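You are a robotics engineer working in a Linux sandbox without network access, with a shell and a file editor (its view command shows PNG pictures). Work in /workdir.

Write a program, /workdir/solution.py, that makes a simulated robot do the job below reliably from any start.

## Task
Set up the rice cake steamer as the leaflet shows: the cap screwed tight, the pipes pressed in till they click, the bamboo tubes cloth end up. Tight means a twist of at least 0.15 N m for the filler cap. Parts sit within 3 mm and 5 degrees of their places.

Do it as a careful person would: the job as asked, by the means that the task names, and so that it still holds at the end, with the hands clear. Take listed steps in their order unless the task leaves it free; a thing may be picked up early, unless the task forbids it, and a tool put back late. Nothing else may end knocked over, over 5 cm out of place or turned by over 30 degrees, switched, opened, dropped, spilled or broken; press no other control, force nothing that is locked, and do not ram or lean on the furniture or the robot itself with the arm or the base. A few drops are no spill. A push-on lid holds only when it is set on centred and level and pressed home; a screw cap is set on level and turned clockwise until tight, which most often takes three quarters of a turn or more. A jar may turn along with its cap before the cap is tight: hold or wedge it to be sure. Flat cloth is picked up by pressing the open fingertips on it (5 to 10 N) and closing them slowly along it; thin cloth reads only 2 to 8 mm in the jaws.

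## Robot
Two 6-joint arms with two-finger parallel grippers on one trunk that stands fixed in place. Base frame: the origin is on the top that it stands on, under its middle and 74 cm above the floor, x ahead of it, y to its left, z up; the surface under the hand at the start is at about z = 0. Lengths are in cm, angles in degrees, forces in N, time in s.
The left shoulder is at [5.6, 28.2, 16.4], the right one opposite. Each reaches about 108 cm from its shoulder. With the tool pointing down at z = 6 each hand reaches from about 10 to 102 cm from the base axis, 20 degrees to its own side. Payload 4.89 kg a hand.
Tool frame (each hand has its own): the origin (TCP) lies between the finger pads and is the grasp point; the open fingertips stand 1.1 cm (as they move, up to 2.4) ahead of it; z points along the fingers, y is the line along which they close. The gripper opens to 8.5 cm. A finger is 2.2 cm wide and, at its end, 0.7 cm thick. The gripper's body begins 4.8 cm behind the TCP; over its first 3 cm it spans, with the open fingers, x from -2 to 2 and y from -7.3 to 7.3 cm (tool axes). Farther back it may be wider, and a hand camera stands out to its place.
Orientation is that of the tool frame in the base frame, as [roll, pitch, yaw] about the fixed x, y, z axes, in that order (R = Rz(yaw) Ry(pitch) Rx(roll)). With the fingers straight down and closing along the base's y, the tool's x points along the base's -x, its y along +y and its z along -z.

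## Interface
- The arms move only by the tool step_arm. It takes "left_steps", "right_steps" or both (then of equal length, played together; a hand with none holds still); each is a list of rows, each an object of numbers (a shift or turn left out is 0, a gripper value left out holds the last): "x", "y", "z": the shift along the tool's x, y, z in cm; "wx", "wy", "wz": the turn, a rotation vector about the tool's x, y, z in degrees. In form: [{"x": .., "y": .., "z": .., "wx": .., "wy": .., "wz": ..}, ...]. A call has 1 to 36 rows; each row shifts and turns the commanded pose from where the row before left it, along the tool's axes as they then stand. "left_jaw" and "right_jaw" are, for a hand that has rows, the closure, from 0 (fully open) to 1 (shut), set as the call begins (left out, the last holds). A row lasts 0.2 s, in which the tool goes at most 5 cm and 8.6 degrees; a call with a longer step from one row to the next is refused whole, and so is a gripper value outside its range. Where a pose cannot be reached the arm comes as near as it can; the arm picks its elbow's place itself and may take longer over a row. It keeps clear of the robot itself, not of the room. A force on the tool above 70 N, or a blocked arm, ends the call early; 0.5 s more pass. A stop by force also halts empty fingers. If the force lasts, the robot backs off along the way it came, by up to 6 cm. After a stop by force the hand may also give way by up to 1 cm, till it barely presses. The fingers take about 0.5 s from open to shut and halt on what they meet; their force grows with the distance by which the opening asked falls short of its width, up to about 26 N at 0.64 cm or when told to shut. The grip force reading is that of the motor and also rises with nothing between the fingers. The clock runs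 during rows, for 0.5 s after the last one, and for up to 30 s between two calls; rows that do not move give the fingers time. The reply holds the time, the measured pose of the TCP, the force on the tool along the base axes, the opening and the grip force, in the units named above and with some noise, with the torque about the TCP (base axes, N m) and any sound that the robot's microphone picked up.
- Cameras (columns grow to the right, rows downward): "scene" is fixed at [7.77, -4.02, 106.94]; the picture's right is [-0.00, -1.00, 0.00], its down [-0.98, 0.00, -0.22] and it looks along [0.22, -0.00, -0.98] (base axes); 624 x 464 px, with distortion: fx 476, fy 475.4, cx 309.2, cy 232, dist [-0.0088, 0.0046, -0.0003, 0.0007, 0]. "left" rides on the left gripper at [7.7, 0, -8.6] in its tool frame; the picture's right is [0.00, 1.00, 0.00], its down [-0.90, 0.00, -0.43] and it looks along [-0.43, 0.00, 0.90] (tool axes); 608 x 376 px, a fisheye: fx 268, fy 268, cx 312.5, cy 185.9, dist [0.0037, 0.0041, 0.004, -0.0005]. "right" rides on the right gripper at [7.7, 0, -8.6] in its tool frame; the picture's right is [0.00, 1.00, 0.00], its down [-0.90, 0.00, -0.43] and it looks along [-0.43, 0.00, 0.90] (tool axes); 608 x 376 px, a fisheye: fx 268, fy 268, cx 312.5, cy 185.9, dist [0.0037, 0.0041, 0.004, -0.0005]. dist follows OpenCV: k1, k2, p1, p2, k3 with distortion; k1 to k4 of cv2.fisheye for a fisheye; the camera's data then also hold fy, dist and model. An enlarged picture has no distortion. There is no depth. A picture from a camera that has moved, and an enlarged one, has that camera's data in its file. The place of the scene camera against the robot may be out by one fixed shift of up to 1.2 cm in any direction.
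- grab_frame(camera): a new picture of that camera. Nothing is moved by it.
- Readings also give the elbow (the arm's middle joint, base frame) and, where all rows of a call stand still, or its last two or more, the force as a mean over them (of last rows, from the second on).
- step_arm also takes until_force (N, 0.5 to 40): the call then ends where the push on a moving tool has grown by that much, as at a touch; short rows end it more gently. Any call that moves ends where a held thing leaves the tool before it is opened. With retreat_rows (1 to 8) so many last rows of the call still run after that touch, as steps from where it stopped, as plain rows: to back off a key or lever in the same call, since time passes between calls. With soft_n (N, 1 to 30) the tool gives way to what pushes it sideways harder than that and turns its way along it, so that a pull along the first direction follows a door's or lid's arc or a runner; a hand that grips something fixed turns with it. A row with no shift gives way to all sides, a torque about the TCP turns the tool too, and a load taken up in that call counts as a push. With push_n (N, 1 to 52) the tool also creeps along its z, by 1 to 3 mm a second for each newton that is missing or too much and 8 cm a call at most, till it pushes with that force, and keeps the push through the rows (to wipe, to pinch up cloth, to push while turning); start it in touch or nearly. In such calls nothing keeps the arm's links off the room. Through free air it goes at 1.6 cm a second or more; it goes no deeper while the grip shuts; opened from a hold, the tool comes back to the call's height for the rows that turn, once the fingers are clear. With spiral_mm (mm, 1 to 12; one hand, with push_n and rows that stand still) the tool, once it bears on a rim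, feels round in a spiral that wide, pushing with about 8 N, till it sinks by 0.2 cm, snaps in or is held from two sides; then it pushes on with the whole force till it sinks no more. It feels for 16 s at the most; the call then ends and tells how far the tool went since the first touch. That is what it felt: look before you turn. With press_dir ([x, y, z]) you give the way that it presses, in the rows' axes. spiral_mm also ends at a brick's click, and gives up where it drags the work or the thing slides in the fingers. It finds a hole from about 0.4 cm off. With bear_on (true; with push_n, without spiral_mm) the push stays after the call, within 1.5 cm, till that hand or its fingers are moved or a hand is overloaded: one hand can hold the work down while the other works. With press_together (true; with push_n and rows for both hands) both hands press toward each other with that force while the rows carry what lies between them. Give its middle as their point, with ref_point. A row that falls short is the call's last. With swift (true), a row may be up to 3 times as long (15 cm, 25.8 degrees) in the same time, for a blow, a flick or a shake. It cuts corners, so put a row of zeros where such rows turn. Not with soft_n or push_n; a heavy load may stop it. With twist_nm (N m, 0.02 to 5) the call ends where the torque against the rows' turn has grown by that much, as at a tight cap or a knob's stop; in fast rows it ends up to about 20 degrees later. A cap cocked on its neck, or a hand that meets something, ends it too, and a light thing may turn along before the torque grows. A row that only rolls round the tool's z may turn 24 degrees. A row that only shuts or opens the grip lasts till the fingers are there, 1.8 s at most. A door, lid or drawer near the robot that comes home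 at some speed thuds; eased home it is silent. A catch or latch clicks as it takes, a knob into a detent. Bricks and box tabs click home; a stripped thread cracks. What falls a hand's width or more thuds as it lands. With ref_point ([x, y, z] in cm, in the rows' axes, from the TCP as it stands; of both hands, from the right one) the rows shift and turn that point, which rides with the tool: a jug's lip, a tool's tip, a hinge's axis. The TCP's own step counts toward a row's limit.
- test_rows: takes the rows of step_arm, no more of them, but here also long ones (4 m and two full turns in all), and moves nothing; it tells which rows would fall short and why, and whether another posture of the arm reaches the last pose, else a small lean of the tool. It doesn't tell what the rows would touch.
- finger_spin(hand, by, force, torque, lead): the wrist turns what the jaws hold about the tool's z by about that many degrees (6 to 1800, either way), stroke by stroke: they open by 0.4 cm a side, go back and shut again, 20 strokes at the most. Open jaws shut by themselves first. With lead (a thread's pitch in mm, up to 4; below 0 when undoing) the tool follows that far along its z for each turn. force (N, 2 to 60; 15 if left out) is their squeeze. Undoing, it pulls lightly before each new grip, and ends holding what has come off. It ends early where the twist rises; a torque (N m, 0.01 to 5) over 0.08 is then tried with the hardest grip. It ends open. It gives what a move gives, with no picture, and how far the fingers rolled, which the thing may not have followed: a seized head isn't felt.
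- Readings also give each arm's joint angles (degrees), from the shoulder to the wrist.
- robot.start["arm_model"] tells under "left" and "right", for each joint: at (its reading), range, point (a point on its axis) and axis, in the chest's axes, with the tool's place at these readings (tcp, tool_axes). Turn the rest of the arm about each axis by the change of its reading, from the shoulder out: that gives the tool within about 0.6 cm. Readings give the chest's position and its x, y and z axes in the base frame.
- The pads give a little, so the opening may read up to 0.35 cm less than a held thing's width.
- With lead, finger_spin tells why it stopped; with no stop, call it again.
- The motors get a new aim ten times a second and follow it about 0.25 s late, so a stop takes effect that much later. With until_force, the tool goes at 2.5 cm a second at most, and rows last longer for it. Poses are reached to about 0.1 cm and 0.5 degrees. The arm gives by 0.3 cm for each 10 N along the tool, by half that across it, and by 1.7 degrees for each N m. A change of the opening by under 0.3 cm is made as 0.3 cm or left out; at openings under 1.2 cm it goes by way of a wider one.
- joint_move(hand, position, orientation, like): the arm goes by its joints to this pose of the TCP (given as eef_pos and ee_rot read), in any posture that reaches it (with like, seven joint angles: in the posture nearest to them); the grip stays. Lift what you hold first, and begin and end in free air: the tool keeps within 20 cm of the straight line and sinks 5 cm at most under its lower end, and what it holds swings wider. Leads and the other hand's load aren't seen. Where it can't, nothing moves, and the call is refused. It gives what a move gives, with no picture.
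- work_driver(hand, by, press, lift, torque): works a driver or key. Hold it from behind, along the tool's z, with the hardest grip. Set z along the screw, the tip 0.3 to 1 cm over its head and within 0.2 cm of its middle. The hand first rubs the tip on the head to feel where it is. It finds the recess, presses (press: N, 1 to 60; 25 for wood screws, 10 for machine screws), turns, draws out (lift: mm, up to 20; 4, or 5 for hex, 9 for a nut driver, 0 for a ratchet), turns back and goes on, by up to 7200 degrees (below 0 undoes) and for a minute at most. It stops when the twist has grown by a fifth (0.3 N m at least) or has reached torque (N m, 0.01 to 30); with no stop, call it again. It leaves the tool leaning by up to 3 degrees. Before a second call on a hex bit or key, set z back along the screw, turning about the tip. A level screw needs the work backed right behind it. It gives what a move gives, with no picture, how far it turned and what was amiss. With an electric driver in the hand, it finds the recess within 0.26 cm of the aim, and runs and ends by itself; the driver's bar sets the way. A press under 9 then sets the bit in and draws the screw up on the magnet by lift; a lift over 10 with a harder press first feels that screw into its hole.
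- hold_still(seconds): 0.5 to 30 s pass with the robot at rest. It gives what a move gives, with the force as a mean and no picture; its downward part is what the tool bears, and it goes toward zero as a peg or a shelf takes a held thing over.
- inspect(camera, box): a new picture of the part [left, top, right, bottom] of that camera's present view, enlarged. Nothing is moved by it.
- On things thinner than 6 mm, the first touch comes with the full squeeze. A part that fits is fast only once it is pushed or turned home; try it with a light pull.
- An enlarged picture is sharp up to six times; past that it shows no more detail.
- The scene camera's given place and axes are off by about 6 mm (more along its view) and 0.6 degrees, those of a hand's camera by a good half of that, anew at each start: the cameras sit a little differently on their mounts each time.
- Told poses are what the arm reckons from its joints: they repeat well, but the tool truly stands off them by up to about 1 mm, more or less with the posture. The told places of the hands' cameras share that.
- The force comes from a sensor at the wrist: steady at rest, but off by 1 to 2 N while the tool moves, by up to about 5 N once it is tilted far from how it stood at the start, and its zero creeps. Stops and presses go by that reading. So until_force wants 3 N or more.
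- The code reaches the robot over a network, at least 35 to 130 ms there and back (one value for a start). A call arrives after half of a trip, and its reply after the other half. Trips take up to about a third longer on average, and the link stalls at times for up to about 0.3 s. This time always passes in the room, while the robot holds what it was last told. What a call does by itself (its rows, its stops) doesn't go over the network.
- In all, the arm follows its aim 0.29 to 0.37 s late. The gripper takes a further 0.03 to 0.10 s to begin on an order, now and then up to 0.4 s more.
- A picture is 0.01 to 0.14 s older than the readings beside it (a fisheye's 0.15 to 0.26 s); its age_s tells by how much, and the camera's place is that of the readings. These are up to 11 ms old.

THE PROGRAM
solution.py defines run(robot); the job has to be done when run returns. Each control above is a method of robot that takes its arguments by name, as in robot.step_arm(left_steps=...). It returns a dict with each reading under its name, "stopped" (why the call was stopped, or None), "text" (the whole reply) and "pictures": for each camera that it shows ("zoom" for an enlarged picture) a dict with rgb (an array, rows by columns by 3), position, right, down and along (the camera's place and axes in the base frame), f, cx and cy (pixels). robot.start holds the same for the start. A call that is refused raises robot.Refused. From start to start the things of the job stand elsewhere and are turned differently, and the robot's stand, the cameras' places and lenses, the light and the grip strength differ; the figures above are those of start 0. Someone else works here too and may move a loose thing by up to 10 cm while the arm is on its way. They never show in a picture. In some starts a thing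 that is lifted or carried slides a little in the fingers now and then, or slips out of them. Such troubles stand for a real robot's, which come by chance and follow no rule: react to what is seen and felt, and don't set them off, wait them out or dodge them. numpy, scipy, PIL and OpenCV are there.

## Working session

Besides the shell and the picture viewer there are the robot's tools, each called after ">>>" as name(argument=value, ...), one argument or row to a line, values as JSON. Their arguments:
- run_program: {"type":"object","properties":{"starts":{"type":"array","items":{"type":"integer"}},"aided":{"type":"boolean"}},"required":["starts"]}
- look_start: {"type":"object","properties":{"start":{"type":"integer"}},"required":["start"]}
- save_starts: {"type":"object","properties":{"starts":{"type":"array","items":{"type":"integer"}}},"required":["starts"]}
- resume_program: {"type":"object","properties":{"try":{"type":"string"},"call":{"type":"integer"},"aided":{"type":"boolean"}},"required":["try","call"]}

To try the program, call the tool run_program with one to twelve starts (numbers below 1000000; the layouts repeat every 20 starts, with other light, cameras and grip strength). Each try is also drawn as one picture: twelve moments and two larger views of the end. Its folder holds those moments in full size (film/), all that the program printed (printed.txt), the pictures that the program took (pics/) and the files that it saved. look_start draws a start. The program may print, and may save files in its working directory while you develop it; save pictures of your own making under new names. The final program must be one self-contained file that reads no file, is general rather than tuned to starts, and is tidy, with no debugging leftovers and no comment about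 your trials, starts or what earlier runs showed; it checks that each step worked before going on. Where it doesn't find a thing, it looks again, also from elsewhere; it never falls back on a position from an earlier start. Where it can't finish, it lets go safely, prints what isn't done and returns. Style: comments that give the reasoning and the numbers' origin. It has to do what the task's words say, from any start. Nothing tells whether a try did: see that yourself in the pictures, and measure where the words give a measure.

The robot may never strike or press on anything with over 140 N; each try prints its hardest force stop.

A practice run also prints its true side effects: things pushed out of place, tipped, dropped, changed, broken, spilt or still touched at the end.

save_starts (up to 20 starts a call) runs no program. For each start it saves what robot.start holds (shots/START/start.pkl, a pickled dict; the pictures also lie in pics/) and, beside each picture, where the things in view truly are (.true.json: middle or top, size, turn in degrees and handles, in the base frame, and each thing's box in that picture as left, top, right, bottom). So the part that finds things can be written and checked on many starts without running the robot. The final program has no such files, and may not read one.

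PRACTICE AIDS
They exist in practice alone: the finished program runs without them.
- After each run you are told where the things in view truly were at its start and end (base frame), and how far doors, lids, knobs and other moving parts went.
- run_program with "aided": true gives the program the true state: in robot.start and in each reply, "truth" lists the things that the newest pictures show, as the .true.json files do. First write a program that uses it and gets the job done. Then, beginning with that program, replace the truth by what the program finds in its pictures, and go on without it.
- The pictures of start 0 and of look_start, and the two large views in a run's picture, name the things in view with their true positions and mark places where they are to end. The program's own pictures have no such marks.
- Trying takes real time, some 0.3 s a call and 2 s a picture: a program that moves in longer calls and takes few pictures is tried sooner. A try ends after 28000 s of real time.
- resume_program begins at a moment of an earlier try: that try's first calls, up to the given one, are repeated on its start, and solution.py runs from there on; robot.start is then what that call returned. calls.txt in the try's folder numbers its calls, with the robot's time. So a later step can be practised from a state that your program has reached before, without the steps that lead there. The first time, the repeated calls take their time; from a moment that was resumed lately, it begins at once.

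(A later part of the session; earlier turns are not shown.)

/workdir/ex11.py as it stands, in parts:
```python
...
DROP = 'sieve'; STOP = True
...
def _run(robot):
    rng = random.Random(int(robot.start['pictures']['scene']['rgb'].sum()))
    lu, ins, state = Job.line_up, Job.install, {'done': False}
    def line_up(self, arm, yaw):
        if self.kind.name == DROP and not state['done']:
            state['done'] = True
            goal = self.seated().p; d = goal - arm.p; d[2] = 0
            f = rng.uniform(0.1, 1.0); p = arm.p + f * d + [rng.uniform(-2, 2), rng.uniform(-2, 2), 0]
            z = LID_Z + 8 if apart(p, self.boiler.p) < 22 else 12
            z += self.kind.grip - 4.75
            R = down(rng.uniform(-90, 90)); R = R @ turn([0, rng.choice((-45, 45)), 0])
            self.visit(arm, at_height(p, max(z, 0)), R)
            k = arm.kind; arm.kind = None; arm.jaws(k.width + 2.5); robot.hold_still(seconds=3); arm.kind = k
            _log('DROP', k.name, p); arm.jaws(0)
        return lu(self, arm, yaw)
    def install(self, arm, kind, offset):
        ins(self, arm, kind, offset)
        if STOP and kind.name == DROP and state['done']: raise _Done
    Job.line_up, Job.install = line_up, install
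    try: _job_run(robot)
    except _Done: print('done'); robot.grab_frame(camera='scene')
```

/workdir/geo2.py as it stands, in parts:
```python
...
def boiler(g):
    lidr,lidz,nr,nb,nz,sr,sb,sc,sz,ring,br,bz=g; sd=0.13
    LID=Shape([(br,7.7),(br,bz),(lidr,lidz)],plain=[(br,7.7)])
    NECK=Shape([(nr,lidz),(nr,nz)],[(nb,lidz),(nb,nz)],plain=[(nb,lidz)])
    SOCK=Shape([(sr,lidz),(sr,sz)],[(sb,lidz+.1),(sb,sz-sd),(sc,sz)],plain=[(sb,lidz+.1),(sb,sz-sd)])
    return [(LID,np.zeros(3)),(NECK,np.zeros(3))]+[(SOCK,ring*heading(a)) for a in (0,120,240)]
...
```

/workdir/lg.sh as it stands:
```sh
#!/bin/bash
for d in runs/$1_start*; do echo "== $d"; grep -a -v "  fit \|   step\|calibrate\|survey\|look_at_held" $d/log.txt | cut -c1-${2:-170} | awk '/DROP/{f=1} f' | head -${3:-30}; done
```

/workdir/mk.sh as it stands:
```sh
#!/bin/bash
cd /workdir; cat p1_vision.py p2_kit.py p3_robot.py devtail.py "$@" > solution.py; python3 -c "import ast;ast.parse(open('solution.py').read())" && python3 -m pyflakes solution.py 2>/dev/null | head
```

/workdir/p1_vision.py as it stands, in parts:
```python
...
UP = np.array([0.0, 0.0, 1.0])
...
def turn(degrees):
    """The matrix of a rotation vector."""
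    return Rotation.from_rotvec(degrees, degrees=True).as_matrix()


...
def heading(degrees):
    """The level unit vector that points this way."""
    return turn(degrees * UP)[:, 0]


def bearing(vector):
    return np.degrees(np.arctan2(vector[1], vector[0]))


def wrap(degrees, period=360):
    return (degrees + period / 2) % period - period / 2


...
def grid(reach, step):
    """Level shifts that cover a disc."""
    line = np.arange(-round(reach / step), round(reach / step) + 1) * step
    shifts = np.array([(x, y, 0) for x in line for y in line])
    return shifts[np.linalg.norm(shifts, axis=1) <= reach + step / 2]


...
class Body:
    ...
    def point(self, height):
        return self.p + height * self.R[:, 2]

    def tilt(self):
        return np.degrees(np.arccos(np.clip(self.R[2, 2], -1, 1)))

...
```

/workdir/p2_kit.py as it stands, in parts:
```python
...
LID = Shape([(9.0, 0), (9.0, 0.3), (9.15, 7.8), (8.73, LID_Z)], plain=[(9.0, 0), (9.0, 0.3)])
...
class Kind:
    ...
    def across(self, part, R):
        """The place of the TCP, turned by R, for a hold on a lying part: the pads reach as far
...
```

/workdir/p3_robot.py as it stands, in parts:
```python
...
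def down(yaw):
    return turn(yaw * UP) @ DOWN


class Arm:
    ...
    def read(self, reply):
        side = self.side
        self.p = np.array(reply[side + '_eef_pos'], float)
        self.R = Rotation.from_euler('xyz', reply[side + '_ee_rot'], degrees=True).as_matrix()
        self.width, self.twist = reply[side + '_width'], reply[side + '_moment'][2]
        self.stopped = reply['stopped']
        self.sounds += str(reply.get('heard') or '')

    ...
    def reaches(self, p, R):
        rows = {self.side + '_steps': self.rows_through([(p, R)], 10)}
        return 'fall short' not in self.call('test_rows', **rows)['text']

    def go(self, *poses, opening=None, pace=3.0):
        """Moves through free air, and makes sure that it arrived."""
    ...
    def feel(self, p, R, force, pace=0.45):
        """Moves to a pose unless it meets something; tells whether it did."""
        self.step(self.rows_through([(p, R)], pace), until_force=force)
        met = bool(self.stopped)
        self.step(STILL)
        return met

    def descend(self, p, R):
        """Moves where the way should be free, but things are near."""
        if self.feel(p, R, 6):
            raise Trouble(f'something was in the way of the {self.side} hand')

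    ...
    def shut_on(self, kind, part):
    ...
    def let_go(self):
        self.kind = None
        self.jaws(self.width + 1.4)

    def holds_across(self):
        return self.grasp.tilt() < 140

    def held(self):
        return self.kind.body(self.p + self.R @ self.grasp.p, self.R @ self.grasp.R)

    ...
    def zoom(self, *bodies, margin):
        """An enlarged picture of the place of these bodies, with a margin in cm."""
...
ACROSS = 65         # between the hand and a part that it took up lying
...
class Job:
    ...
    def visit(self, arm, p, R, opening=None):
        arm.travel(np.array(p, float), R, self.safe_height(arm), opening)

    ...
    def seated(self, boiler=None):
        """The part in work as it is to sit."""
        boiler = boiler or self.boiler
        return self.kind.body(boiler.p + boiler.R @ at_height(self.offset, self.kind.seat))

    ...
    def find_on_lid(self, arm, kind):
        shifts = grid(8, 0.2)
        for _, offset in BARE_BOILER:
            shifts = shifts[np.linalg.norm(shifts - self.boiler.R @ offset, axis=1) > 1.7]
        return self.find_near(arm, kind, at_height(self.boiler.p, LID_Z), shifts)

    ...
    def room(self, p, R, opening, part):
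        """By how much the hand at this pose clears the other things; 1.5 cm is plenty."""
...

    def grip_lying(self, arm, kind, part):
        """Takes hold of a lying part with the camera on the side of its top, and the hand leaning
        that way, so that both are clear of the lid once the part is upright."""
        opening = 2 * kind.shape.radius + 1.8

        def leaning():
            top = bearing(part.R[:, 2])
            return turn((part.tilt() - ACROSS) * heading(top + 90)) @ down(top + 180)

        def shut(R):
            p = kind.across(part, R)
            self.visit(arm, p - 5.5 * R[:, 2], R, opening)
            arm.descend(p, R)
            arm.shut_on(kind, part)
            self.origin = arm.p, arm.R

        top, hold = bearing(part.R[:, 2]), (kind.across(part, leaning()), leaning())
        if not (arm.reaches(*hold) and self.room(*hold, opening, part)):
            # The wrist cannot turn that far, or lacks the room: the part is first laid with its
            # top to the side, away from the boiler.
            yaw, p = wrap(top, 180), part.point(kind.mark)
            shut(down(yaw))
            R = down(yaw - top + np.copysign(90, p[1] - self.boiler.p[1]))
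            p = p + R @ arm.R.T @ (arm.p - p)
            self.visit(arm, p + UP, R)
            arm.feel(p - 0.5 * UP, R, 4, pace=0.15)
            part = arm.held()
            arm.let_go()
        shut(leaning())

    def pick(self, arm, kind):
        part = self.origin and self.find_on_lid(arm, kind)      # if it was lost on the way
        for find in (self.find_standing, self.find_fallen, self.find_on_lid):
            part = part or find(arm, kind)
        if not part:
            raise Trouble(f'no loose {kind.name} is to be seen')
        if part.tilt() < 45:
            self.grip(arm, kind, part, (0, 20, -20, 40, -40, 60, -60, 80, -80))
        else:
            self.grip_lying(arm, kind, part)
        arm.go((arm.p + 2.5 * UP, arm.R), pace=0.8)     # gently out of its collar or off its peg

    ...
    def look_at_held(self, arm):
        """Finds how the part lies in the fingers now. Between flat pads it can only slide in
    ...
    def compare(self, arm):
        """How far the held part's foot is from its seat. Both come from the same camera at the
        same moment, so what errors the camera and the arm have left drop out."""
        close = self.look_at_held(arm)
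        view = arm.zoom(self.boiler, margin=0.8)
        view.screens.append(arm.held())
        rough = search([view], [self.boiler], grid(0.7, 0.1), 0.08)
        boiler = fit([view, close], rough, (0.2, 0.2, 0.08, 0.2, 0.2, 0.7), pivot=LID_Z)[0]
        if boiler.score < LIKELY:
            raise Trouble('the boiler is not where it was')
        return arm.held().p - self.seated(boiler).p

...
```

View /workdir/view/m.png

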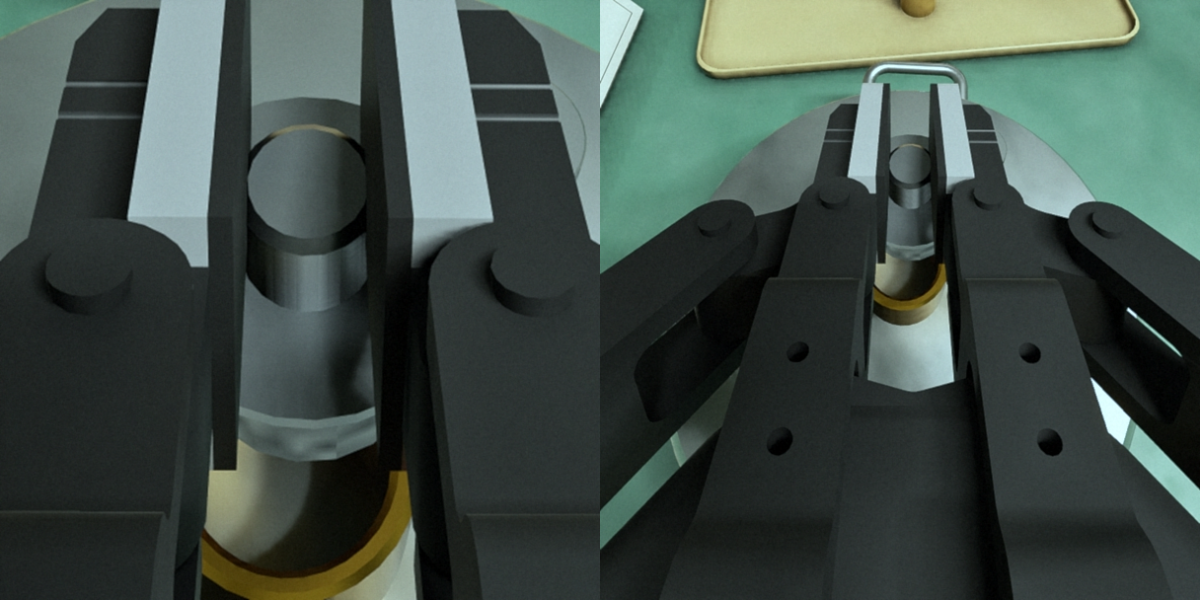

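```bash
cd /workdir && python3 - <<'E'
s=open('p3_robot.py').read()
s=s.replace('''        close = self.look_at_held(arm)
        view = arm.zoom(self.boiler, margin=0.8)
''','''        close = self.look_at_held(arm)
        if arm.holds_across():      # the leaning hand hides the lid, so the last survey must do
            return arm.held().p - self.seated().p
        view = arm.zoom(self.boiler, margin=0.8)
''')
s=s.replace("shifts = grid(8, 0.2)","shifts = grid(LID.radius, 0.2)")
old=s[s.index("    def grip_lying("):s.index("    def pick(")]
new='''    def grip_lying(self, arm, kind, part):
        """Takes hold of a lying part with the camera on the side of its top, and the hand leaning
        that way, so that both are clear of the lid once the part is upright."""
        opening = kind.width + 1.5

        def hold(angle, yaw=180):
            top = bearing(part.R[:, 2])
            R = turn((part.tilt() - angle) * heading(top + 90)) @ down(top + yaw)
            return kind.across(part, R), R

        def shut(p, R):
            self.visit(arm, p - 5.5 * R[:, 2], R, opening)
            arm.descend(p, R)
            arm.shut_on(kind, part)
            self.origin = arm.p, arm.R

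        if not (arm.reaches(*hold(ACROSS)) and self.room(*hold(ACROSS), opening, part)):
            # The wrist cannot turn that far, or lacks the room: the part is first laid with its
            # top to the side, away from the boiler.
            top, p = bearing(part.R[:, 2]), part.point(kind.mark)
            shut(*hold(90, wrap(top, 180) - top))
            spin = turn((np.copysign(90, p[1] - self.boiler.p[1]) - top) * UP)
            p, R = p + spin @ (arm.p - p), spin @ arm.R
            self.visit(arm, p + UP, R)
            arm.feel(p - 0.5 * UP, R, 4, pace=0.15)
            part = arm.held()
            arm.let_go()
        shut(*hold(ACROSS))

'''
s=s.replace(old,new)
open('p3_robot.py','w').write(s)
E
./mk.sh ex11.py
```

```text
(no output)
```

>>> run_program(
  starts=[2,3,5,7],
  aided=true,
)

```text
start 2: the program ran to its end; ended at 306 s after 158 calls; force stops 0; side effects: none; picture: runs/033_start2/film.png
truly, at the start (base frame, cm): tin boiler middle [36.2, 1.9, 5.5], turned -93.0 degrees; bamboo tube middle [35.2, -20.3, 6.4], turned -84.0 degrees; bamboo tube middle [36.1, -28.7, 6.4], turned -84.0 degrees; bamboo tube middle [37.1, -37.2, 6.4], turned -84.0 degrees; filler sieve middle [32.2, 30.4, 2.1], turned -100.0 degrees; steam pipe middle [45.4, 41.8, 3.1], turned -100.0 degrees; steam pipe middle [43.9, 33.5, 3.1], turned -100.0 degrees; steam pipe middle [42.5, 25.1, 3.1], turned -100.0 degrees; filler cap middle [33.9, 40.3, 2.1], turned -100.0 degrees; steamer leaflet middle [65.6, 1.6, 13.3], turned -90.0 degrees; yellow t-shirt middle [51.0, 63.3, 2.6], its own corners (two of the hem, then the upper outer ends) [[47.5, 65.0, 0.2], [46.1, 63.1, 0.2], [50.9, 54.6, 0.1], [42.3, 73.0, 0.1]], the middle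 of its top edge [52.0, 68.6, 0.2], 24% lying open; beige parts tray middle [40.0, 34.2, 0.8], turned -100.0 degrees; beige peg tray middle [36.1, -28.7, 1.1], turned -84.0 degrees
truly, at the end (base frame, cm): tin boiler middle [36.2, 1.9, 5.5], turned -93.0 degrees; bamboo tube middle [35.2, -20.3, 6.4], turned -84.0 degrees; bamboo tube middle [36.1, -28.7, 6.4], turned -84.0 degrees; bamboo tube middle [37.1, -37.2, 6.4], turned -84.0 degrees; filler sieve middle [36.2, 1.9, 10.6], turned 8.0 degrees; steam pipe middle [45.4, 41.8, 3.1], turned -100.0 degrees; steam pipe middle [43.9, 33.5, 3.1], turned -100.0 degrees; steam pipe middle [42.5, 25.1, 3.1], turned -100.0 degrees; filler cap middle [33.9, 40.3, 2.1], turned -100.0 degrees; steamer leaflet middle [65.6, 1.6, 13.3], turned -90.0 degrees; beige peg tray middle [36.1, -28.7, 1.1], turned -84.0 degrees; beige parts tray middle [40.0, 34.2, 0.8], turned -100.0 degrees
the sieve slipped out of the fingers; trying again
done

start 3: the program ran to its end; ended at 739 s after 399 calls; force stops 0; side effects: none; picture: runs/033_start3/film.png
truly, at the start (base frame, cm): tin boiler middle [32.5, -8.0, 5.5], turned -86.0 degrees; bamboo tube middle [32.5, -29.8, 6.4], turned -88.0 degrees; bamboo tube middle [32.8, -38.3, 6.4], turned -88.0 degrees; bamboo tube middle [33.1, -46.8, 6.4], turned -88.0 degrees; filler sieve middle [26.6, 20.3, 2.1], turned -103.0 degrees; steam pipe middle [40.4, 30.9, 3.1], turned -103.0 degrees; steam pipe middle [38.4, 22.6, 3.1], turned -103.0 degrees; steam pipe middle [36.5, 14.4, 3.1], turned -103.0 degrees; filler cap middle [28.9, 30.0, 2.1], turned -103.0 degrees; steamer leaflet middle [60.7, -9.5, 13.3], turned -90.0 degrees; yellow t-shirt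 middle [46.0, 53.3, 2.6], its own corners (two of the hem, then the upper outer ends) [[42.5, 55.0, 0.2], [41.1, 53.1, 0.2], [45.9, 44.6, 0.1], [37.3, 63.0, 0.1]], the middle of its top edge [47.0, 58.6, 0.2], 24% lying open
truly, at the end (base frame, cm): tin boiler middle [32.5, -8.0, 5.5], turned -86.0 degrees; bamboo tube middle [32.5, -29.8, 6.4], turned -88.0 degrees; bamboo tube middle [32.8, -38.3, 6.4], turned -88.0 degrees; bamboo tube middle [33.1, -46.8, 6.4], turned -88.0 degrees; filler sieve middle [28.0, 12.2, 1.9], turned -62.0 degrees; steam pipe middle [40.4, 30.9, 3.1], turned -103.0 degrees; steam pipe middle [38.4, 22.6, 3.1], turned -103.0 degrees; steam pipe middle [36.5, 14.4, 3.1], turned -103.0 degrees; filler cap middle [28.9, 30.0, 2.1], turned -103.0 degrees; beige peg tray middle [32.8, -38.3, 1.1], turned -88.0 degrees; yellow t-shirt middle [46.0, 53.3, 2.6], its own corners (two of the hem, then the upper outer ends) [[42.5, 55.0, 0.2], [41.1, 53.1, 0.2], [45.9, 44.6, 0.1], [37.3, 63.0, 0.1]], the middle of its top edge [47.0, 58.6, 0.2], 24% lying open; beige parts tray middle [34.5, 23.5, 0.8], turned -103.0 degrees
the sieve slipped out of the fingers; trying again
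something was in the way of the left hand; trying again
something was in the way of the left hand; trying again
something was in the way of the left hand; trying again
something was in the way of the left hand; trying again
Stopping: something was in the way of the left hand. Not fitted: sieve, cap, pipe, pipe, pipe, tube, tube, tube

start 5: the program ran to its end; ended at 191 s after 92 calls; force stops 0; side effects: none; picture: runs/033_start5/film.png
truly, at the start (base frame, cm): tin boiler middle [35.7, 2.3, 5.5], turned -88.0 degrees; bamboo tube middle [35.1, -21.2, 6.4], turned -84.0 degrees; bamboo tube middle [36.0, -29.6, 6.4], turned -84.0 degrees; bamboo tube middle [36.9, -38.1, 6.4], turned -84.0 degrees; filler sieve middle [31.0, 31.2, 2.1], turned -98.0 degrees; steam pipe middle [43.7, 43.0, 3.1], turned -98.0 degrees; steam pipe middle [42.6, 34.6, 3.1], turned -98.0 degrees; steam pipe middle [41.4, 26.2, 3.1], turned -98.0 degrees; filler cap middle [32.4, 41.1, 2.1], turned -98.0 degrees; yellow t-shirt middle [51.0, 63.3, 2.6], its own corners (two of the hem, then the upper outer ends) [[47.5, 65.0, 0.2], [46.1, 63.1, 0.2], [50.9, 54.6, 0.1], [42.3, 73.0, 0.1]], the middle of its top edge [52.0, 68.6, 0.2], 24% lying open; beige parts tray middle [38.6, 35.2, 0.8], turned -98.0 degrees; steamer leaflet middle [65.6, 1.6, 13.3], turned -90.0 degrees
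truly, at the end (base frame, cm): tin boiler middle [35.7, 2.3, 5.5], turned -88.0 degrees; bamboo tube middle [35.1, -21.2, 6.4], turned -84.0 degrees; bamboo tube middle [36.0, -29.6, 6.4], turned -84.0 degrees; bamboo tube middle [36.9, -38.1, 6.4], turned -84.0 degrees; filler sieve middle [35.7, 2.2, 10.6], turned -34.0 degrees; steam pipe middle [43.7, 43.0, 3.1], turned -98.0 degrees; steam pipe middle [42.6, 34.6, 3.1], turned -98.0 degrees; steam pipe middle [41.4, 26.2, 3.1], turned -98.0 degrees; filler cap middle [32.4, 41.1, 2.1], turned -98.0 degrees; steamer leaflet middle [65.6, 1.6, 13.3], turned -90.0 degrees; beige peg tray middle [36.0, -29.6, 1.1], turned -84.0 degrees; beige parts tray middle [38.6, 35.2, 0.8], turned -98.0 degrees
the sieve slipped out of the fingers; trying again
done

start 7: the program ran to its end; ended at 243 s after 134 calls; force stops 0; side effects: none; picture: runs/033_start7/film.png
truly, at the start (base frame, cm): tin boiler middle [37.5, 1.2, 5.5], turned -84.0 degrees; bamboo tube middle [36.3, -20.7, 6.4], turned -85.0 degrees; bamboo tube middle [37.1, -29.2, 6.4], turned -85.0 degrees; bamboo tube middle [37.9, -37.6, 6.4], turned -85.0 degrees; filler sieve middle [31.1, 29.9, 2.1], turned -99.0 degrees; steam pipe middle [44.2, 41.4, 3.1], turned -99.0 degrees; steam pipe middle [42.8, 33.0, 3.1], turned -99.0 degrees; steam pipe middle [41.4, 24.6, 3.1], turned -99.0 degrees; filler cap middle [32.7, 39.7, 2.1], turned -99.0 degrees; yellow t-shirt middle [51.0, 63.3, 2.6], its own corners (two of the hem, then the upper outer ends) [[47.5, 65.0, 0.2], [46.1, 63.1, 0.2], [50.9, 54.6, 0.1], [42.3, 73.0, 0.1]], the middle of its top edge [52.0, 68.6, 0.2], 24% lying open; beige parts tray middle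 [38.8, 33.7, 0.8], turned -99.0 degrees; steamer leaflet middle [65.6, 1.6, 13.3], turned -90.0 degrees
truly, at the end (base frame, cm): tin boiler middle [37.5, 1.2, 5.5], turned -84.0 degrees; bamboo tube middle [36.3, -20.7, 6.4], turned -85.0 degrees; bamboo tube middle [37.1, -29.2, 6.4], turned -85.0 degrees; bamboo tube middle [37.9, -37.6, 6.4], turned -85.0 degrees; filler sieve middle [37.5, 1.3, 10.6], turned 117.0 degrees; steam pipe middle [44.2, 41.4, 3.1], turned -99.0 degrees; steam pipe middle [42.8, 33.0, 3.1], turned -99.0 degrees; steam pipe middle [41.4, 24.6, 3.1], turned -99.0 degrees; filler cap middle [32.7, 39.7, 2.1], turned -99.0 degrees; steamer leaflet middle [65.6, 1.6, 13.3], turned -90.0 degrees; beige peg tray middle [37.1, -29.2, 1.1], turned -85.0 degrees; beige parts tray middle [38.8, 33.7, 0.8], turned -99.0 degrees
the sieve slipped out of the fingers; trying again
done
```

```bash
cd /workdir && awk '/DROP/{f=1} f' runs/033_start3/log.txt | grep -av "  fit " | cut -c1-200 | awk '/find_near \(.p/{c++} c>=1' | head -40; echo; ./lg.sh 033 170 14
```

```text
[102] find_near ('p [28.48 13.82  1.63] tilt 80.2 sc 0.46 ev 136 sieve err [-0.03 -0.    0.01] ttilt 80 tfoot -0.1 tyaw -64.0', (array([27.8, 12.2,  0.2]),))
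[104]    step l 14 {'left_jaw': 0.6823529411764706} [27.89, 11.56, 16.79] [179.8, -9.7, -104.6] F [-0.1, -0.4, 0.1] Mz 0.02 w 2.69 0.1 
[105]    step l 18 {'until_force': 6} [27.93, 11.62, 8.76] [179.8, -9.7, -104.2] F [-0.1, -0.3, -0.1] Mz 0.02 w 2.69 0.1 
[106]    step l 2 {} [27.93, 11.62, 8.76] [179.8, -9.7, -104.2] F [-0.1, -0.5, -0.3] Mz 0.03 w 2.69 0.1 
[107]    step l 13 {'until_force': 6} [27.77, 10.85, 3.54] [-179.8, -9.7, -104.2] F [0.0, -0.9, 0.9] Mz 0.03 w 2.69 0.0 ['stopped in row 13 (left hand): the force on the tool changed by as muc']
[108]    step l 2 {} [27.76, 10.86, 3.54] [-179.8, -9.7, -104.2] F [0.0, -0.6, 0.2] Mz 0.03 w 2.69 0.0 
[108] TROUBLE in pick something was in the way of the left hand
[108] TROUBLE in install something was in the way of the left hand
[109]    step l 4 {'left_jaw': 0.5658823529411765} [27.74, 10.76, 3.52] [-179.8, -9.7, -104.2] F [-0.1, -0.4, 0.2] Mz 0.03 w 3.68 0.1 
[110]    step l 16 {} [27.66, 10.83, 16.71] [-179.8, -9.7, -104.2] F [-0.5, -0.6, -0.7] Mz 0.0 w 3.68 0.0 
[110] back_off False
[111]    step l 18 {'left_jaw': 0.0} [32.46, -8.09, 29.55] [179.7, 0.1, -180.0] F [0.4, 0.5, 0.2] Mz 0.02 w 8.51 0.1 
[112] survey p [32.59 -7.98  0.02] tilt 0.1 sc 0.63 ev 268 err [0.09 0.02 0.02] yawerr 0.3 tyaw -86.0
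[114]    step l 10 {'left_jaw': 0.0} [32.59, -8.0, 29.62] [-179.9, 0.1, 130.0] F [0.2, -0.6, -0.5] Mz 0.01 w 8.51 0.0 
[115] survey p [32.58 -8.03  0.02] tilt 0.2 sc 0.60 ev 236 err [ 0.08 -0.03  0.02] yawerr 0.3 tyaw -86.0
[117]    step l 16 {'left_jaw': 0.0} [32.6, -8.01, 29.61] [-179.9, 0.2, -130.1] F [0.2, -0.7, -0.6] Mz 0.01 w 8.51 0.0 
[118] survey p [32.51 -7.99 -0.03] tilt 0.1 sc 0.64 ev 252 err [ 0.01  0.01 -0.03] yawerr 0.2 tyaw -86.0
[119] examine sieve right False None
[120]    step l 19 {'left_jaw': 0.0} [32.46, -7.97, 25.62] [-179.9, -0.1, 110.1] F [0.0, -0.4, 0.1] Mz 0.03 w 8.51 0.1 
[122]    step l 21 {'left_jaw': 0.0} [32.46, -7.96, 25.57] [179.9, 0.0, -110.2] F [0.5, 0.5, 0.4] Mz 0.05 w 8.51 0.2 
[124]    step l 12 {'left_jaw': 0.0} [32.55, -7.99, 25.63] [-180.0, -0.1, 179.9] F [0.1, 0.4, 0.6] Mz 0.01 w 8.51 0.1 
[125] find_near (None, (array([32.51, -7.99,  8.6 ]),))
[126]    step l 16 {'left_jaw': 0.0} [32.9, 21.96, 35.93] [-180.0, -0.1, 179.9] F [0.3, -1.1, -0.6] Mz 0.01 w 8.51 0.0 
[133]    step l 9 {'left_jaw': 0.0} [35.01, 38.07, 30.93] [-179.8, 0.3, -179.6] F [-0.5, -1.0, -0.4] Mz 0.02 w 8.51 0.0 
[140]    step l 15 {'left_jaw': 0.0} [29.86, 6.01, 34.01] [-180.0, 0.1, 179.9] F [0.7, 0.1, -0.5] Mz 0.02 w 8.51 0.2 
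[147]    step l 11 {'left_jaw': 0.0} [42.08, 21.96, 37.97] [180.0, -0.3, 179.9] F [-0.9, -0.5, -0.2] Mz 0.01 w 8.51 0.1 
[154]    step l 9 {'left_jaw': 0.0} [26.0, 25.05, 30.94] [-179.9, -0.1, 179.9] F [0.7, -0.3, -0.3] Mz 0.01 w 8.51 0.1 
[160] find_standing (None, ())
[161]    step l 7 {'left_jaw': 0.0} [33.0, 21.99, 36.06] [-179.9, -0.1, 179.9] F [-0.4, -0.2, -0.4] Mz 0.02 w 8.51 0.0 
[163]    step l 12 {'left_jaw': 0.0} [28.1, 14.98, 17.13] [179.8, -0.1, 110.3] F [-0.7, 0.0, -0.1] Mz 0.02 w 8.51 0.1 
[165]    step l 21 {'left_jaw': 0.0} [27.98, 14.88, 17.11] [179.9, 0.3, -110.1] F [-0.5, -0.3, -0.3] Mz 0.0 w 8.51 0.0 
[167]    step l 12 {'left_jaw': 0.0} [27.97, 14.89, 17.25] [-179.7, 0.1, 180.0] F [0.3, -0.4, -0.9] Mz 0.03 w 8.51 0.0 
[168] find_near (None, (array([17.9, 14.9,  0.2]),))
[169]    step l 12 {'left_jaw': 0.0} [27.99, 12.12, 17.2] [-179.8, -0.2, 109.9] F [-0.1, -0.4, -0.5] Mz 0.01 w 8.51 0.0 
[171]    step l 21 {'left_jaw': 0.0} [28.0, 12.11, 17.17] [-179.8, 0.2, -110.0] F [0.1, -0.2, -0.5] Mz 0.02 w 8.51 0.0 
[173]    step l 12 {'left_jaw': 0.0} [28.03, 12.3, 17.17] [-179.7, 0.2, 179.9] F [-0.1, -0.1, -0.4] Mz 0.01 w 8.51 0.1 
[174] find_near ('p [28.46 13.83  1.64] tilt 80.4 sc 0.46 ev 138 sieve err [0.05 0.   0.13] ttilt 80 tfoot -0.2 tyaw -62.0', (array([27.8, 12.2,  0.2]),))
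[176]    step l 14 {'left_jaw': 0.6823529411764706} [27.84, 11.55, 16.83] [179.7, -9.6, -104.0] F [-0.1, -0.3, -0.2] Mz 0.0 w 2.72 0.0 
[177]    step l 18 {'until_force': 6} [27.9, 11.71, 8.73] [179.7, -9.6, -104.1] F [-0.6, -0.5, -0.3] Mz 0.04 w 2.72 0.1 
[178]    step l 2 {} [27.9, 11.71, 8.74] [179.8, -9.6, -104.1] F [-0.6, -0.5, -0.2] Mz 0.04 w 2.72 0.1 

== runs/033_start2
[41] DROP sieve [34.67 23.35  7.5 ]
[42] TROUBLE in install the sieve slipped out of the fingers
[44] back_off False
[53] examine sieve right False None
[59] find_near (None, (array([36.17,  1.93,  8.6 ]),))
[94] find_standing (None, ())
[102] find_near (None, (array([28.1, 47.6,  0.2]),))
[108] find_near (None, (array([23.6, 24.2,  0.2]),))
[114] find_near ('p [32.68 26.05  1.59] tilt 80.0 sc 0.43 ev 124 sieve err [-0.05  0.04 -0.02] ttilt 80 tfoot -0.1 tyaw -145.0', (array([31.7, 26.9,  0.2]),))
[134] pick sieve grasp [-3.54  0.    2.76] [ 0.91 -0.   -0.42]
[137] compare sieve [0.05 0.   6.1 ]
[140] compare sieve [-0.01 -0.02  3.61]
[152] compare sieve [0.03 0.02 0.03]
[157] examine sieve right True p [36.2   1.95  8.75] tilt 0.3 sc 0.69 ev 83 sieve err [ 0.01  0.05 -0.15] ttilt 0 tfoot 8.9 tyaw 8.0
== runs/033_start3
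[41] DROP sieve [31.52  0.2   7.6 ]
[42] TROUBLE in install the sieve slipped out of the fingers
[44] back_off False
[53] examine sieve right False None
[59] find_near (None, (array([32.5 , -8.01,  8.6 ]),))
[94] find_standing (None, ())
[102] find_near ('p [28.48 13.82  1.63] tilt 80.2 sc 0.46 ev 136 sieve err [-0.03 -0.    0.01] ttilt 80 tfoot -0.1 tyaw -64.0', (array([27.8, 12.2,  0.2]),))
[108] TROUBLE in pick something was in the way of the left hand
[108] TROUBLE in install something was in the way of the left hand
[110] back_off False
[119] examine sieve right False None
[125] find_near (None, (array([32.51, -7.99,  8.6 ]),))
[160] find_standing (None, ())
[168] find_near (None, (array([17.9, 14.9,  0.2]),))
== runs/033_start5
[41] DROP sieve [34.87  3.81  7.53]
[42] TROUBLE in install the sieve slipped out of the fingers
[44] back_off False
[53] examine sieve right False None
[59] find_near ('p [29.88  5.11  9.7 ] tilt 79.5 sc 0.46 ev 140 sieve err [-0.12  0.06  0.01] ttilt 80 tfoot 7.6 tyaw -140.0', (array([35.66,  2.34,  8.6 ]),))
[65] pick sieve grasp [-3.48  0.    2.8 ] [ 0.91 -0.   -0.42]
[68] compare sieve [-0.01 -1.59  6.37]
[72] compare sieve [ 0.09 -0.08  3.21]
[76] compare sieve [-0.08 -0.02  3.55]
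[86] compare sieve [-0.02 -0.02 -0.12]
[91] examine sieve right True p [35.66  2.33  8.79] tilt 0.5 sc 0.70 ev 84 sieve err [-0.02  0.12 -0.11] ttilt 0 tfoot 8.9 tyaw -34.0
[91] install sieve OK
== runs/033_start7
[41] DROP sieve [38.21  4.73  7.58]
[42] TROUBLE in install the sieve slipped out of the fingers
[44] back_off False
[53] examine sieve right False None
[59] find_near (None, (array([37.55,  1.27,  8.6 ]),))
[94] find_standing (None, ())
[102] find_near ('p [21.45 16.97  1.25] tilt 79.7 sc 0.47 ev 142 sieve err [ 0.01 -0.02  0.05] ttilt 80 tfoot -0.9 tyaw 126.0', (array([20.6, 15.8,  0.2]),))
[110] pick sieve grasp [-3.55  0.    2.74] [ 0.91  0.   -0.42]
[112] compare sieve [ 0.03 -0.03  5.96]
[115] compare sieve [-0.01 -0.04  3.64]
[128] compare sieve [0.03 0.02 0.06]
[133] examine sieve right True p [37.56  1.33  8.75] tilt 0.2 sc 0.68 ev 79 sieve err [ 0.06  0.03 -0.15] ttilt 0 tfoot 8.9 tyaw 117.0
[133] install sieve OK
```

View /workdir/runs/033_start3/film.png

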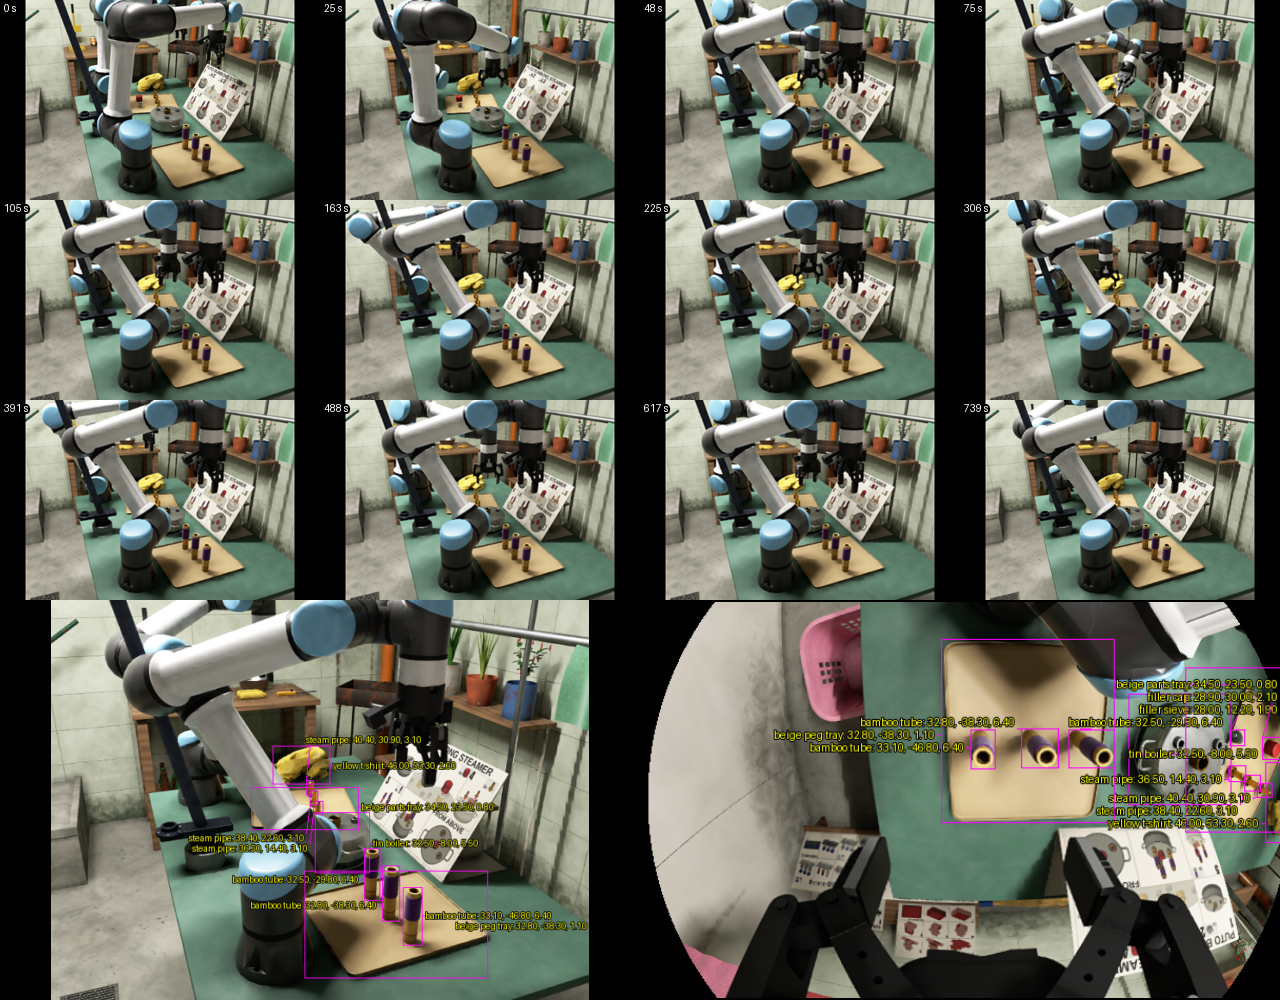

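```bash
cd /workdir && python3 - <<'E'
s=open('p3_robot.py').read()
s=s.replace('''            self.visit(arm, p - 5.5 * R[:, 2], R, opening)
            arm.descend(p, R)
''','''            self.visit(arm, p - 5.5 * R[:, 2], R, opening)
            arm.descend(p - 0.8 * R[:, 2], R)
            if arm.feel(p, R, 4, pace=0.15):        # the fingertips may land on a tray's rim
                arm.go((arm.p + 0.2 * UP, R))
''')
open('p3_robot.py','w').write(s)
E
sed -i "s/^DROP = '[a-z]*'/DROP = 'pipe'/" ex11.py; ./mk.sh ex11.py
```

```text
(no output)
```

>>> run_program(
  starts=[8,9,10,11],
  aided=true,
)

```text
start 8: the program ran to its end; ended at 387 s after 208 calls; force stops 0; side effects: none; picture: runs/034_start8/film.png
truly, at the start (base frame, cm): tin boiler middle [33.8, -8.0, 5.5], turned -85.0 degrees; bamboo tube middle [36.8, -30.9, 6.4], turned -87.0 degrees; bamboo tube middle [37.3, -39.4, 6.4], turned -87.0 degrees; bamboo tube middle [37.8, -47.9, 6.4], turned -87.0 degrees; filler sieve middle [30.4, 20.7, 2.1], turned -102.0 degrees; steam pipe middle [44.1, 31.5, 3.1], turned -102.0 degrees; steam pipe middle [42.3, 23.2, 3.1], turned -102.0 degrees; steam pipe middle [40.5, 14.9, 3.1], turned -102.0 degrees; filler cap middle [32.6, 30.4, 2.1], turned -102.0 degrees; steamer leaflet middle [65.6, -8.4, 13.3], turned -90.0 degrees; beige parts tray middle [38.3, 24.1, 0.8], turned -102.0 degrees; yellow t-shirt middle [51.0, 53.3, 2.6], its own corners (two of the hem, then the upper outer ends) [[47.5, 55.0, 0.2], [46.1, 53.1, 0.2], [50.9, 44.6, 0.1], [42.3, 63.0, 0.1]], the middle of its top edge [52.0, 58.6, 0.2], 24% lying open
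truly, at the end (base frame, cm): tin boiler middle [33.8, -8.0, 5.5], turned -85.0 degrees; bamboo tube middle [36.8, -30.9, 6.4], turned -87.0 degrees; bamboo tube middle [37.3, -39.4, 6.4], turned -87.0 degrees; bamboo tube middle [37.8, -47.9, 6.4], turned -87.0 degrees; steam pipe middle [39.8, -7.5, 11.2], turned -97.0 degrees; steam pipe middle [42.3, 23.2, 3.1], turned -102.0 degrees; steam pipe middle [40.3, 1.4, 1.2], turned 0.0 degrees; filler cap middle [33.8, -8.0, 11.6], turned 163.0 degrees; steamer leaflet middle [65.6, -8.4, 13.3], turned -90.0 degrees; beige peg tray middle [37.3, -39.4, 1.1], turned -87.0 degrees; beige parts tray middle [38.4, 24.0, 0.8], turned -102.0 degrees
the pipe slipped out of the fingers; trying again
done

start 9: the program ran to its end; ended at 413 s after 213 calls; force stops 0; side effects: none; picture: runs/034_start9/film.png
truly, at the start (base frame, cm): tin boiler middle [31.1, -12.7, 5.5], turned -93.0 degrees; bamboo tube middle [31.5, -35.4, 6.4], turned -90.0 degrees; bamboo tube middle [31.5, -43.9, 6.4], turned -90.0 degrees; bamboo tube middle [31.4, -52.4, 6.4], turned -90.0 degrees; filler sieve middle [25.4, 15.2, 2.1], turned -101.0 degrees; steam pipe middle [38.8, 26.4, 3.1], turned -101.0 degrees; steam pipe middle [37.1, 18.0, 3.1], turned -101.0 degrees; steam pipe middle [35.5, 9.7, 3.1], turned -101.0 degrees; filler cap middle [27.3, 25.1, 2.1], turned -101.0 degrees; steamer leaflet middle [60.6, -13.4, 13.3], turned -90.0 degrees; beige parts tray middle [33.2, 18.8, 0.8], turned -101.0 degrees; yellow t-shirt middle [46.0, 48.3, 2.6], its own corners (two of the hem, then the upper outer ends) [[42.5, 50.0, 0.2], [41.1, 48.1, 0.2], [45.9, 39.6, 0.1], [37.3, 58.0, 0.1]], the middle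 of its top edge [47.0, 53.6, 0.2], 24% lying open; beige peg tray middle [31.5, -43.9, 1.1], turned -90.0 degrees
truly, at the end (base frame, cm): tin boiler middle [31.0, -12.8, 5.5], turned -93.0 degrees; bamboo tube middle [31.5, -35.4, 6.4], turned -90.0 degrees; bamboo tube middle [31.5, -43.9, 6.4], turned -90.0 degrees; bamboo tube middle [31.4, -52.4, 6.4], turned -90.0 degrees; steam pipe middle [37.0, -13.1, 11.2], turned -105.0 degrees; steam pipe middle [36.5, 14.7, 1.6], turned -111.0 degrees; steam pipe middle [35.5, 9.7, 3.1], turned -101.0 degrees; filler cap middle [31.0, -12.8, 11.6], turned 149.0 degrees; steamer leaflet middle [60.6, -13.4, 13.3], turned -90.0 degrees; beige peg tray middle [31.5, -43.9, 1.1], turned -90.0 degrees; beige parts tray middle [33.2, 18.8, 0.8], turned -101.0 degrees
the sieve is no longer where it was; trying again
the pipe slipped out of the fingers; trying again
done

start 10: the program ran to its end; ended at 400 s after 206 calls; force stops 0; side effects: none; picture: runs/034_start10/film.png
truly, at the start (base frame, cm): tin boiler middle [31.1, -13.9, 5.5], turned -95.0 degrees; bamboo tube middle [30.6, -36.1, 6.4], turned -83.0 degrees; bamboo tube middle [31.8, -44.5, 6.4], turned -83.0 degrees; bamboo tube middle [32.9, -52.9, 6.4], turned -83.0 degrees; filler sieve middle [27.3, 13.5, 2.1], turned -97.0 degrees; steam pipe middle [39.8, 25.7, 3.1], turned -97.0 degrees; steam pipe middle [38.8, 17.2, 3.1], turned -97.0 degrees; steam pipe middle [37.8, 8.8, 3.1], turned -97.0 degrees; filler cap middle [28.4, 23.5, 2.1], turned -97.0 degrees; steamer leaflet middle [60.6, -13.4, 13.3], turned -90.0 degrees; beige parts tray middle [34.8, 17.7, 0.8], turned -97.0 degrees; yellow t-shirt middle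 [46.0, 48.3, 2.6], its own corners (two of the hem, then the upper outer ends) [[42.5, 50.0, 0.2], [41.1, 48.1, 0.2], [45.9, 39.6, 0.1], [37.3, 58.0, 0.1]], the middle of its top edge [47.0, 53.6, 0.2], 24% lying open; beige peg tray middle [31.8, -44.5, 1.1], turned -83.0 degrees
truly, at the end (base frame, cm): tin boiler middle [31.1, -14.0, 5.5], turned -95.0 degrees; bamboo tube middle [30.6, -36.1, 6.4], turned -83.0 degrees; bamboo tube middle [31.8, -44.5, 6.4], turned -83.0 degrees; bamboo tube middle [32.9, -52.9, 6.4], turned -83.0 degrees; steam pipe middle [37.1, -14.5, 11.2], turned -102.0 degrees; steam pipe middle [48.0, 11.6, 1.6], turned 39.0 degrees; steam pipe middle [37.8, 8.8, 3.1], turned -97.0 degrees; filler cap middle [31.1, -14.0, 11.6], turned 168.0 degrees; steamer leaflet middle [60.6, -13.4, 13.3], turned -90.0 degrees; beige peg tray middle [31.8, -44.5, 1.1], turned -83.0 degrees; beige parts tray middle [34.8, 17.7, 0.8], turned -97.0 degrees
the pipe slipped out of the fingers; trying again
done

start 11: the program ran to its end; ended at 410 s after 209 calls; force stops 0; side effects: none; picture: runs/034_start11/film.png
truly, at the start (base frame, cm): tin boiler middle [32.6, -8.0, 5.5], turned -90.0 degrees; bamboo tube middle [32.8, -29.6, 6.4], turned -87.0 degrees; bamboo tube middle [33.2, -38.1, 6.4], turned -87.0 degrees; bamboo tube middle [33.6, -46.6, 6.4], turned -87.0 degrees; filler sieve middle [26.1, 20.1, 2.1], turned -102.0 degrees; steam pipe middle [39.7, 31.0, 3.1], turned -102.0 degrees; steam pipe middle [37.9, 22.7, 3.1], turned -102.0 degrees; steam pipe middle [36.1, 14.4, 3.1], turned -102.0 degrees; filler cap middle [28.2, 29.9, 2.1], turned -102.0 degrees; steamer leaflet middle [60.6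, -8.4, 13.3], turned -90.0 degrees; yellow t-shirt middle [46.0, 53.3, 2.6], its own corners (two of the hem, then the upper outer ends) [[42.5, 55.0, 0.2], [41.1, 53.1, 0.2], [45.9, 44.6, 0.1], [37.3, 63.0, 0.1]], the middle of its top edge [47.0, 58.6, 0.2], 24% lying open; beige peg tray middle [33.2, -38.1, 1.1], turned -87.0 degrees
truly, at the end (base frame, cm): tin boiler middle [32.6, -8.1, 5.5], turned -90.0 degrees; bamboo tube middle [32.8, -29.6, 6.4], turned -87.0 degrees; bamboo tube middle [33.2, -38.1, 6.4], turned -87.0 degrees; bamboo tube middle [33.6, -46.6, 6.4], turned -87.0 degrees; steam pipe middle [44.5, 2.7, 1.2], turned -36.0 degrees; steam pipe middle [38.6, -8.2, 11.2], turned -103.0 degrees; steam pipe middle [36.1, 14.4, 3.1], turned -102.0 degrees; filler cap middle [32.6, -8.1, 11.6], turned 163.0 degrees; steamer leaflet middle [60.6, -8.4, 13.3], turned -90.0 degrees; beige peg tray middle [33.2, -38.1, 1.1], turned -87.0 degrees; beige parts tray middle [34.0, 23.5, 0.8], turned -102.0 degrees
the cap is no longer where it was; trying again
the pipe slipped out of the fingers; trying again
done
```

```bash
cd /workdir && for s in 9 11; do grep -a -B8 -A1 "TROUBLE in pick the" runs/034_start$s/log.txt | cut -c1-200; grep -a "find_standing" runs/034_start$s/log.txt | cut -c1-170|head -4; echo; done
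python3 - <<'E'
s=open('/workdir/ex11.py').read()
s=s.replace("if STOP and kind.name == DROP and state['done']: raise _Done","if STOP and kind.name == DROP and sum(sh is kind.shape for sh, _ in self.fitted) == (3 if DROP in ('pipe', 'tube') else 1): raise _Done")
s=s.replace("if self.kind.name == DROP and not state['done']:","if self.kind.name == DROP and not state['done'] and (DROP in ('sieve', 'cap') or sum(sh is self.kind.shape for sh, _ in self.fitted) >= state['n']):")
s=s.replace("{'done': False}","{'done': False, 'n': rng.randrange(3)}")
open('/workdir/ex11.py','w').write(s)
E
./mk.sh ex11.py
```

```text
[23] calibrate [ 0.19 -0.09 -0.38 -0.19 -0.06  0.11]
[24]    step l 18 {'left_jaw': 0.0} [33.1, 22.03, 35.98] [-179.9, -0.2, 179.9] F [0.7, -0.5, -0.3] Mz 0.01 w 8.53 0.1 
[26]   fit 1 pin_down from sc 0.72 p [25.19 15.25  0.32] tilt 0.1 sc 0.79 ev 102 sieve err [-0.21  0.06 -0.08] ttilt 0 tfoot 0.4 tyaw -101.0
[26] find_standing ('p [25.19 15.25  0.32] tilt 0.1 sc 0.79 ev 102 sieve err [-0.21  0.06 -0.08] ttilt 0 tfoot 0.4 tyaw -101.0', ())
[27]    step l 11 {'left_jaw': 0.4258823529411765} [25.19, 15.24, 16.76] [-179.9, -0.2, -180.0] F [1.0, -0.1, -0.1] Mz 0.02 w 4.92 0.1 
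[28]    step l 21 {'until_force': 6} [25.19, 15.24, 7.55] [-179.9, -0.2, -180.0] F [0.4, -0.7, 0.3] Mz 0.01 w 4.92 0.1 
[29]    step l 2 {} [25.19, 15.24, 7.55] [-179.9, -0.2, -180.0] F [0.2, -0.7, 0.1] Mz 0.0 w 4.92 0.1 
[30]   fit 1 pin_down from sc 0.06 p [25.39 14.36  0.33] tilt 0.2 sc 0.03 ev -31 sieve err [ 2.3  -9.74 -0.07] ttilt 0 tfoot 0.4 tyaw -130.0
[30] TROUBLE in pick the sieve is no longer where it was
[30] TROUBLE in install the sieve is no longer where it was
[26] find_standing ('p [25.19 15.25  0.32] tilt 0.1 sc 0.79 ev 102 sieve err [-0.21  0.06 -0.08] ttilt 0 tfoot 0.4 tyaw -101.0', ())
[35] find_standing ('p [22.95 24.17  0.35] tilt 0.3 sc 0.78 ev 103 sieve err [-0.14  0.07 -0.05] ttilt 0 tfoot 0.4 tyaw -130.0', ())
[69] find_standing ('p [27.14 25.11  0.4 ] tilt 0.1 sc 0.54 ev 57 cap err [-0.16  0.01 -0.02] ttilt 0 tfoot 0.4 tyaw -101.0', ())
[141] find_standing ('p [36.97 18.07  0.39] tilt 0.3 sc 0.64 ev 89 pipe err [-0.11  0.07 -0.16] ttilt 0 tfoot 0.5 tyaw -101.0', ())

[56] install sieve OK
[57]    step l 16 {'left_jaw': 0.0} [33.13, 21.89, 36.05] [179.9, 0.1, 179.6] F [0.2, 0.0, 0.4] Mz -0.01 w 8.47 0.0 ['head pan, tilt: [-9.6, 62.4]']
[59]   fit 1 pin_down from sc 0.62 p [28.24 29.87  0.38] tilt 0.3 sc 0.55 ev 65 cap err [ 0.04 -0.04 -0.04] ttilt 0 tfoot 0.4 tyaw -102.0
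[59] find_standing ('p [28.24 29.87  0.38] tilt 0.3 sc 0.55 ev 65 cap err [ 0.04 -0.04 -0.04] ttilt 0 tfoot 0.4 tyaw -102.0', ())
[60]    step l 11 {'left_jaw': 0.3058823529411765} [28.23, 29.91, 16.83] [179.6, 0.0, 180.0] F [-0.1, 0.0, 0.3] Mz 0.0 w 5.88 0.1 ['head pan, tilt: [-9.6, 62.4]']
[61]    step l 21 {'until_force': 6} [28.29, 29.75, 7.59] [179.7, 0.4, -180.0] F [0.1, -0.1, 0.2] Mz 0.01 w 5.88 0.1 ['head pan, tilt: [-9.6, 62.4]']
[62]    step l 2 {} [28.28, 29.75, 7.59] [179.7, 0.4, -180.0] F [0.1, -0.2, 0.5] Mz 0.01 w 5.88 0.2 ['head pan, tilt: [-9.6, 62.4]']
[63]   fit 1 pin_down from sc 0.14 p [28.95 29.65  0.39] tilt 0.3 sc 0.08 ev -21 cap err [ 1.04  8.84 -0.04] ttilt 0 tfoot 0.4 tyaw -102.0
[63] TROUBLE in pick the cap is no longer where it was
[63] TROUBLE in install the cap is no longer where it was
[26] find_standing ('p [26.05 20.08  0.4 ] tilt 0.3 sc 0.83 ev 119 sieve err [-0.05 -0.01  0.  ] ttilt 0 tfoot 0.4 tyaw -102.0', ())
[59] find_standing ('p [28.24 29.87  0.38] tilt 0.3 sc 0.55 ev 65 cap err [ 0.04 -0.04 -0.04] ttilt 0 tfoot 0.4 tyaw -102.0', ())
[68] find_standing ('p [27.81 20.77  0.44] tilt 0.2 sc 0.57 ev 60 cap err [-0.09 -0.02  0.01] ttilt 0 tfoot 0.4 tyaw -102.0', ())
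[135] find_standing ('p [39.75 30.95  0.37] tilt 0.2 sc 0.66 ev 93 pipe err [ 0.06 -0.05 -0.18] ttilt 0 tfoot 0.5 tyaw -102.0', ())
```

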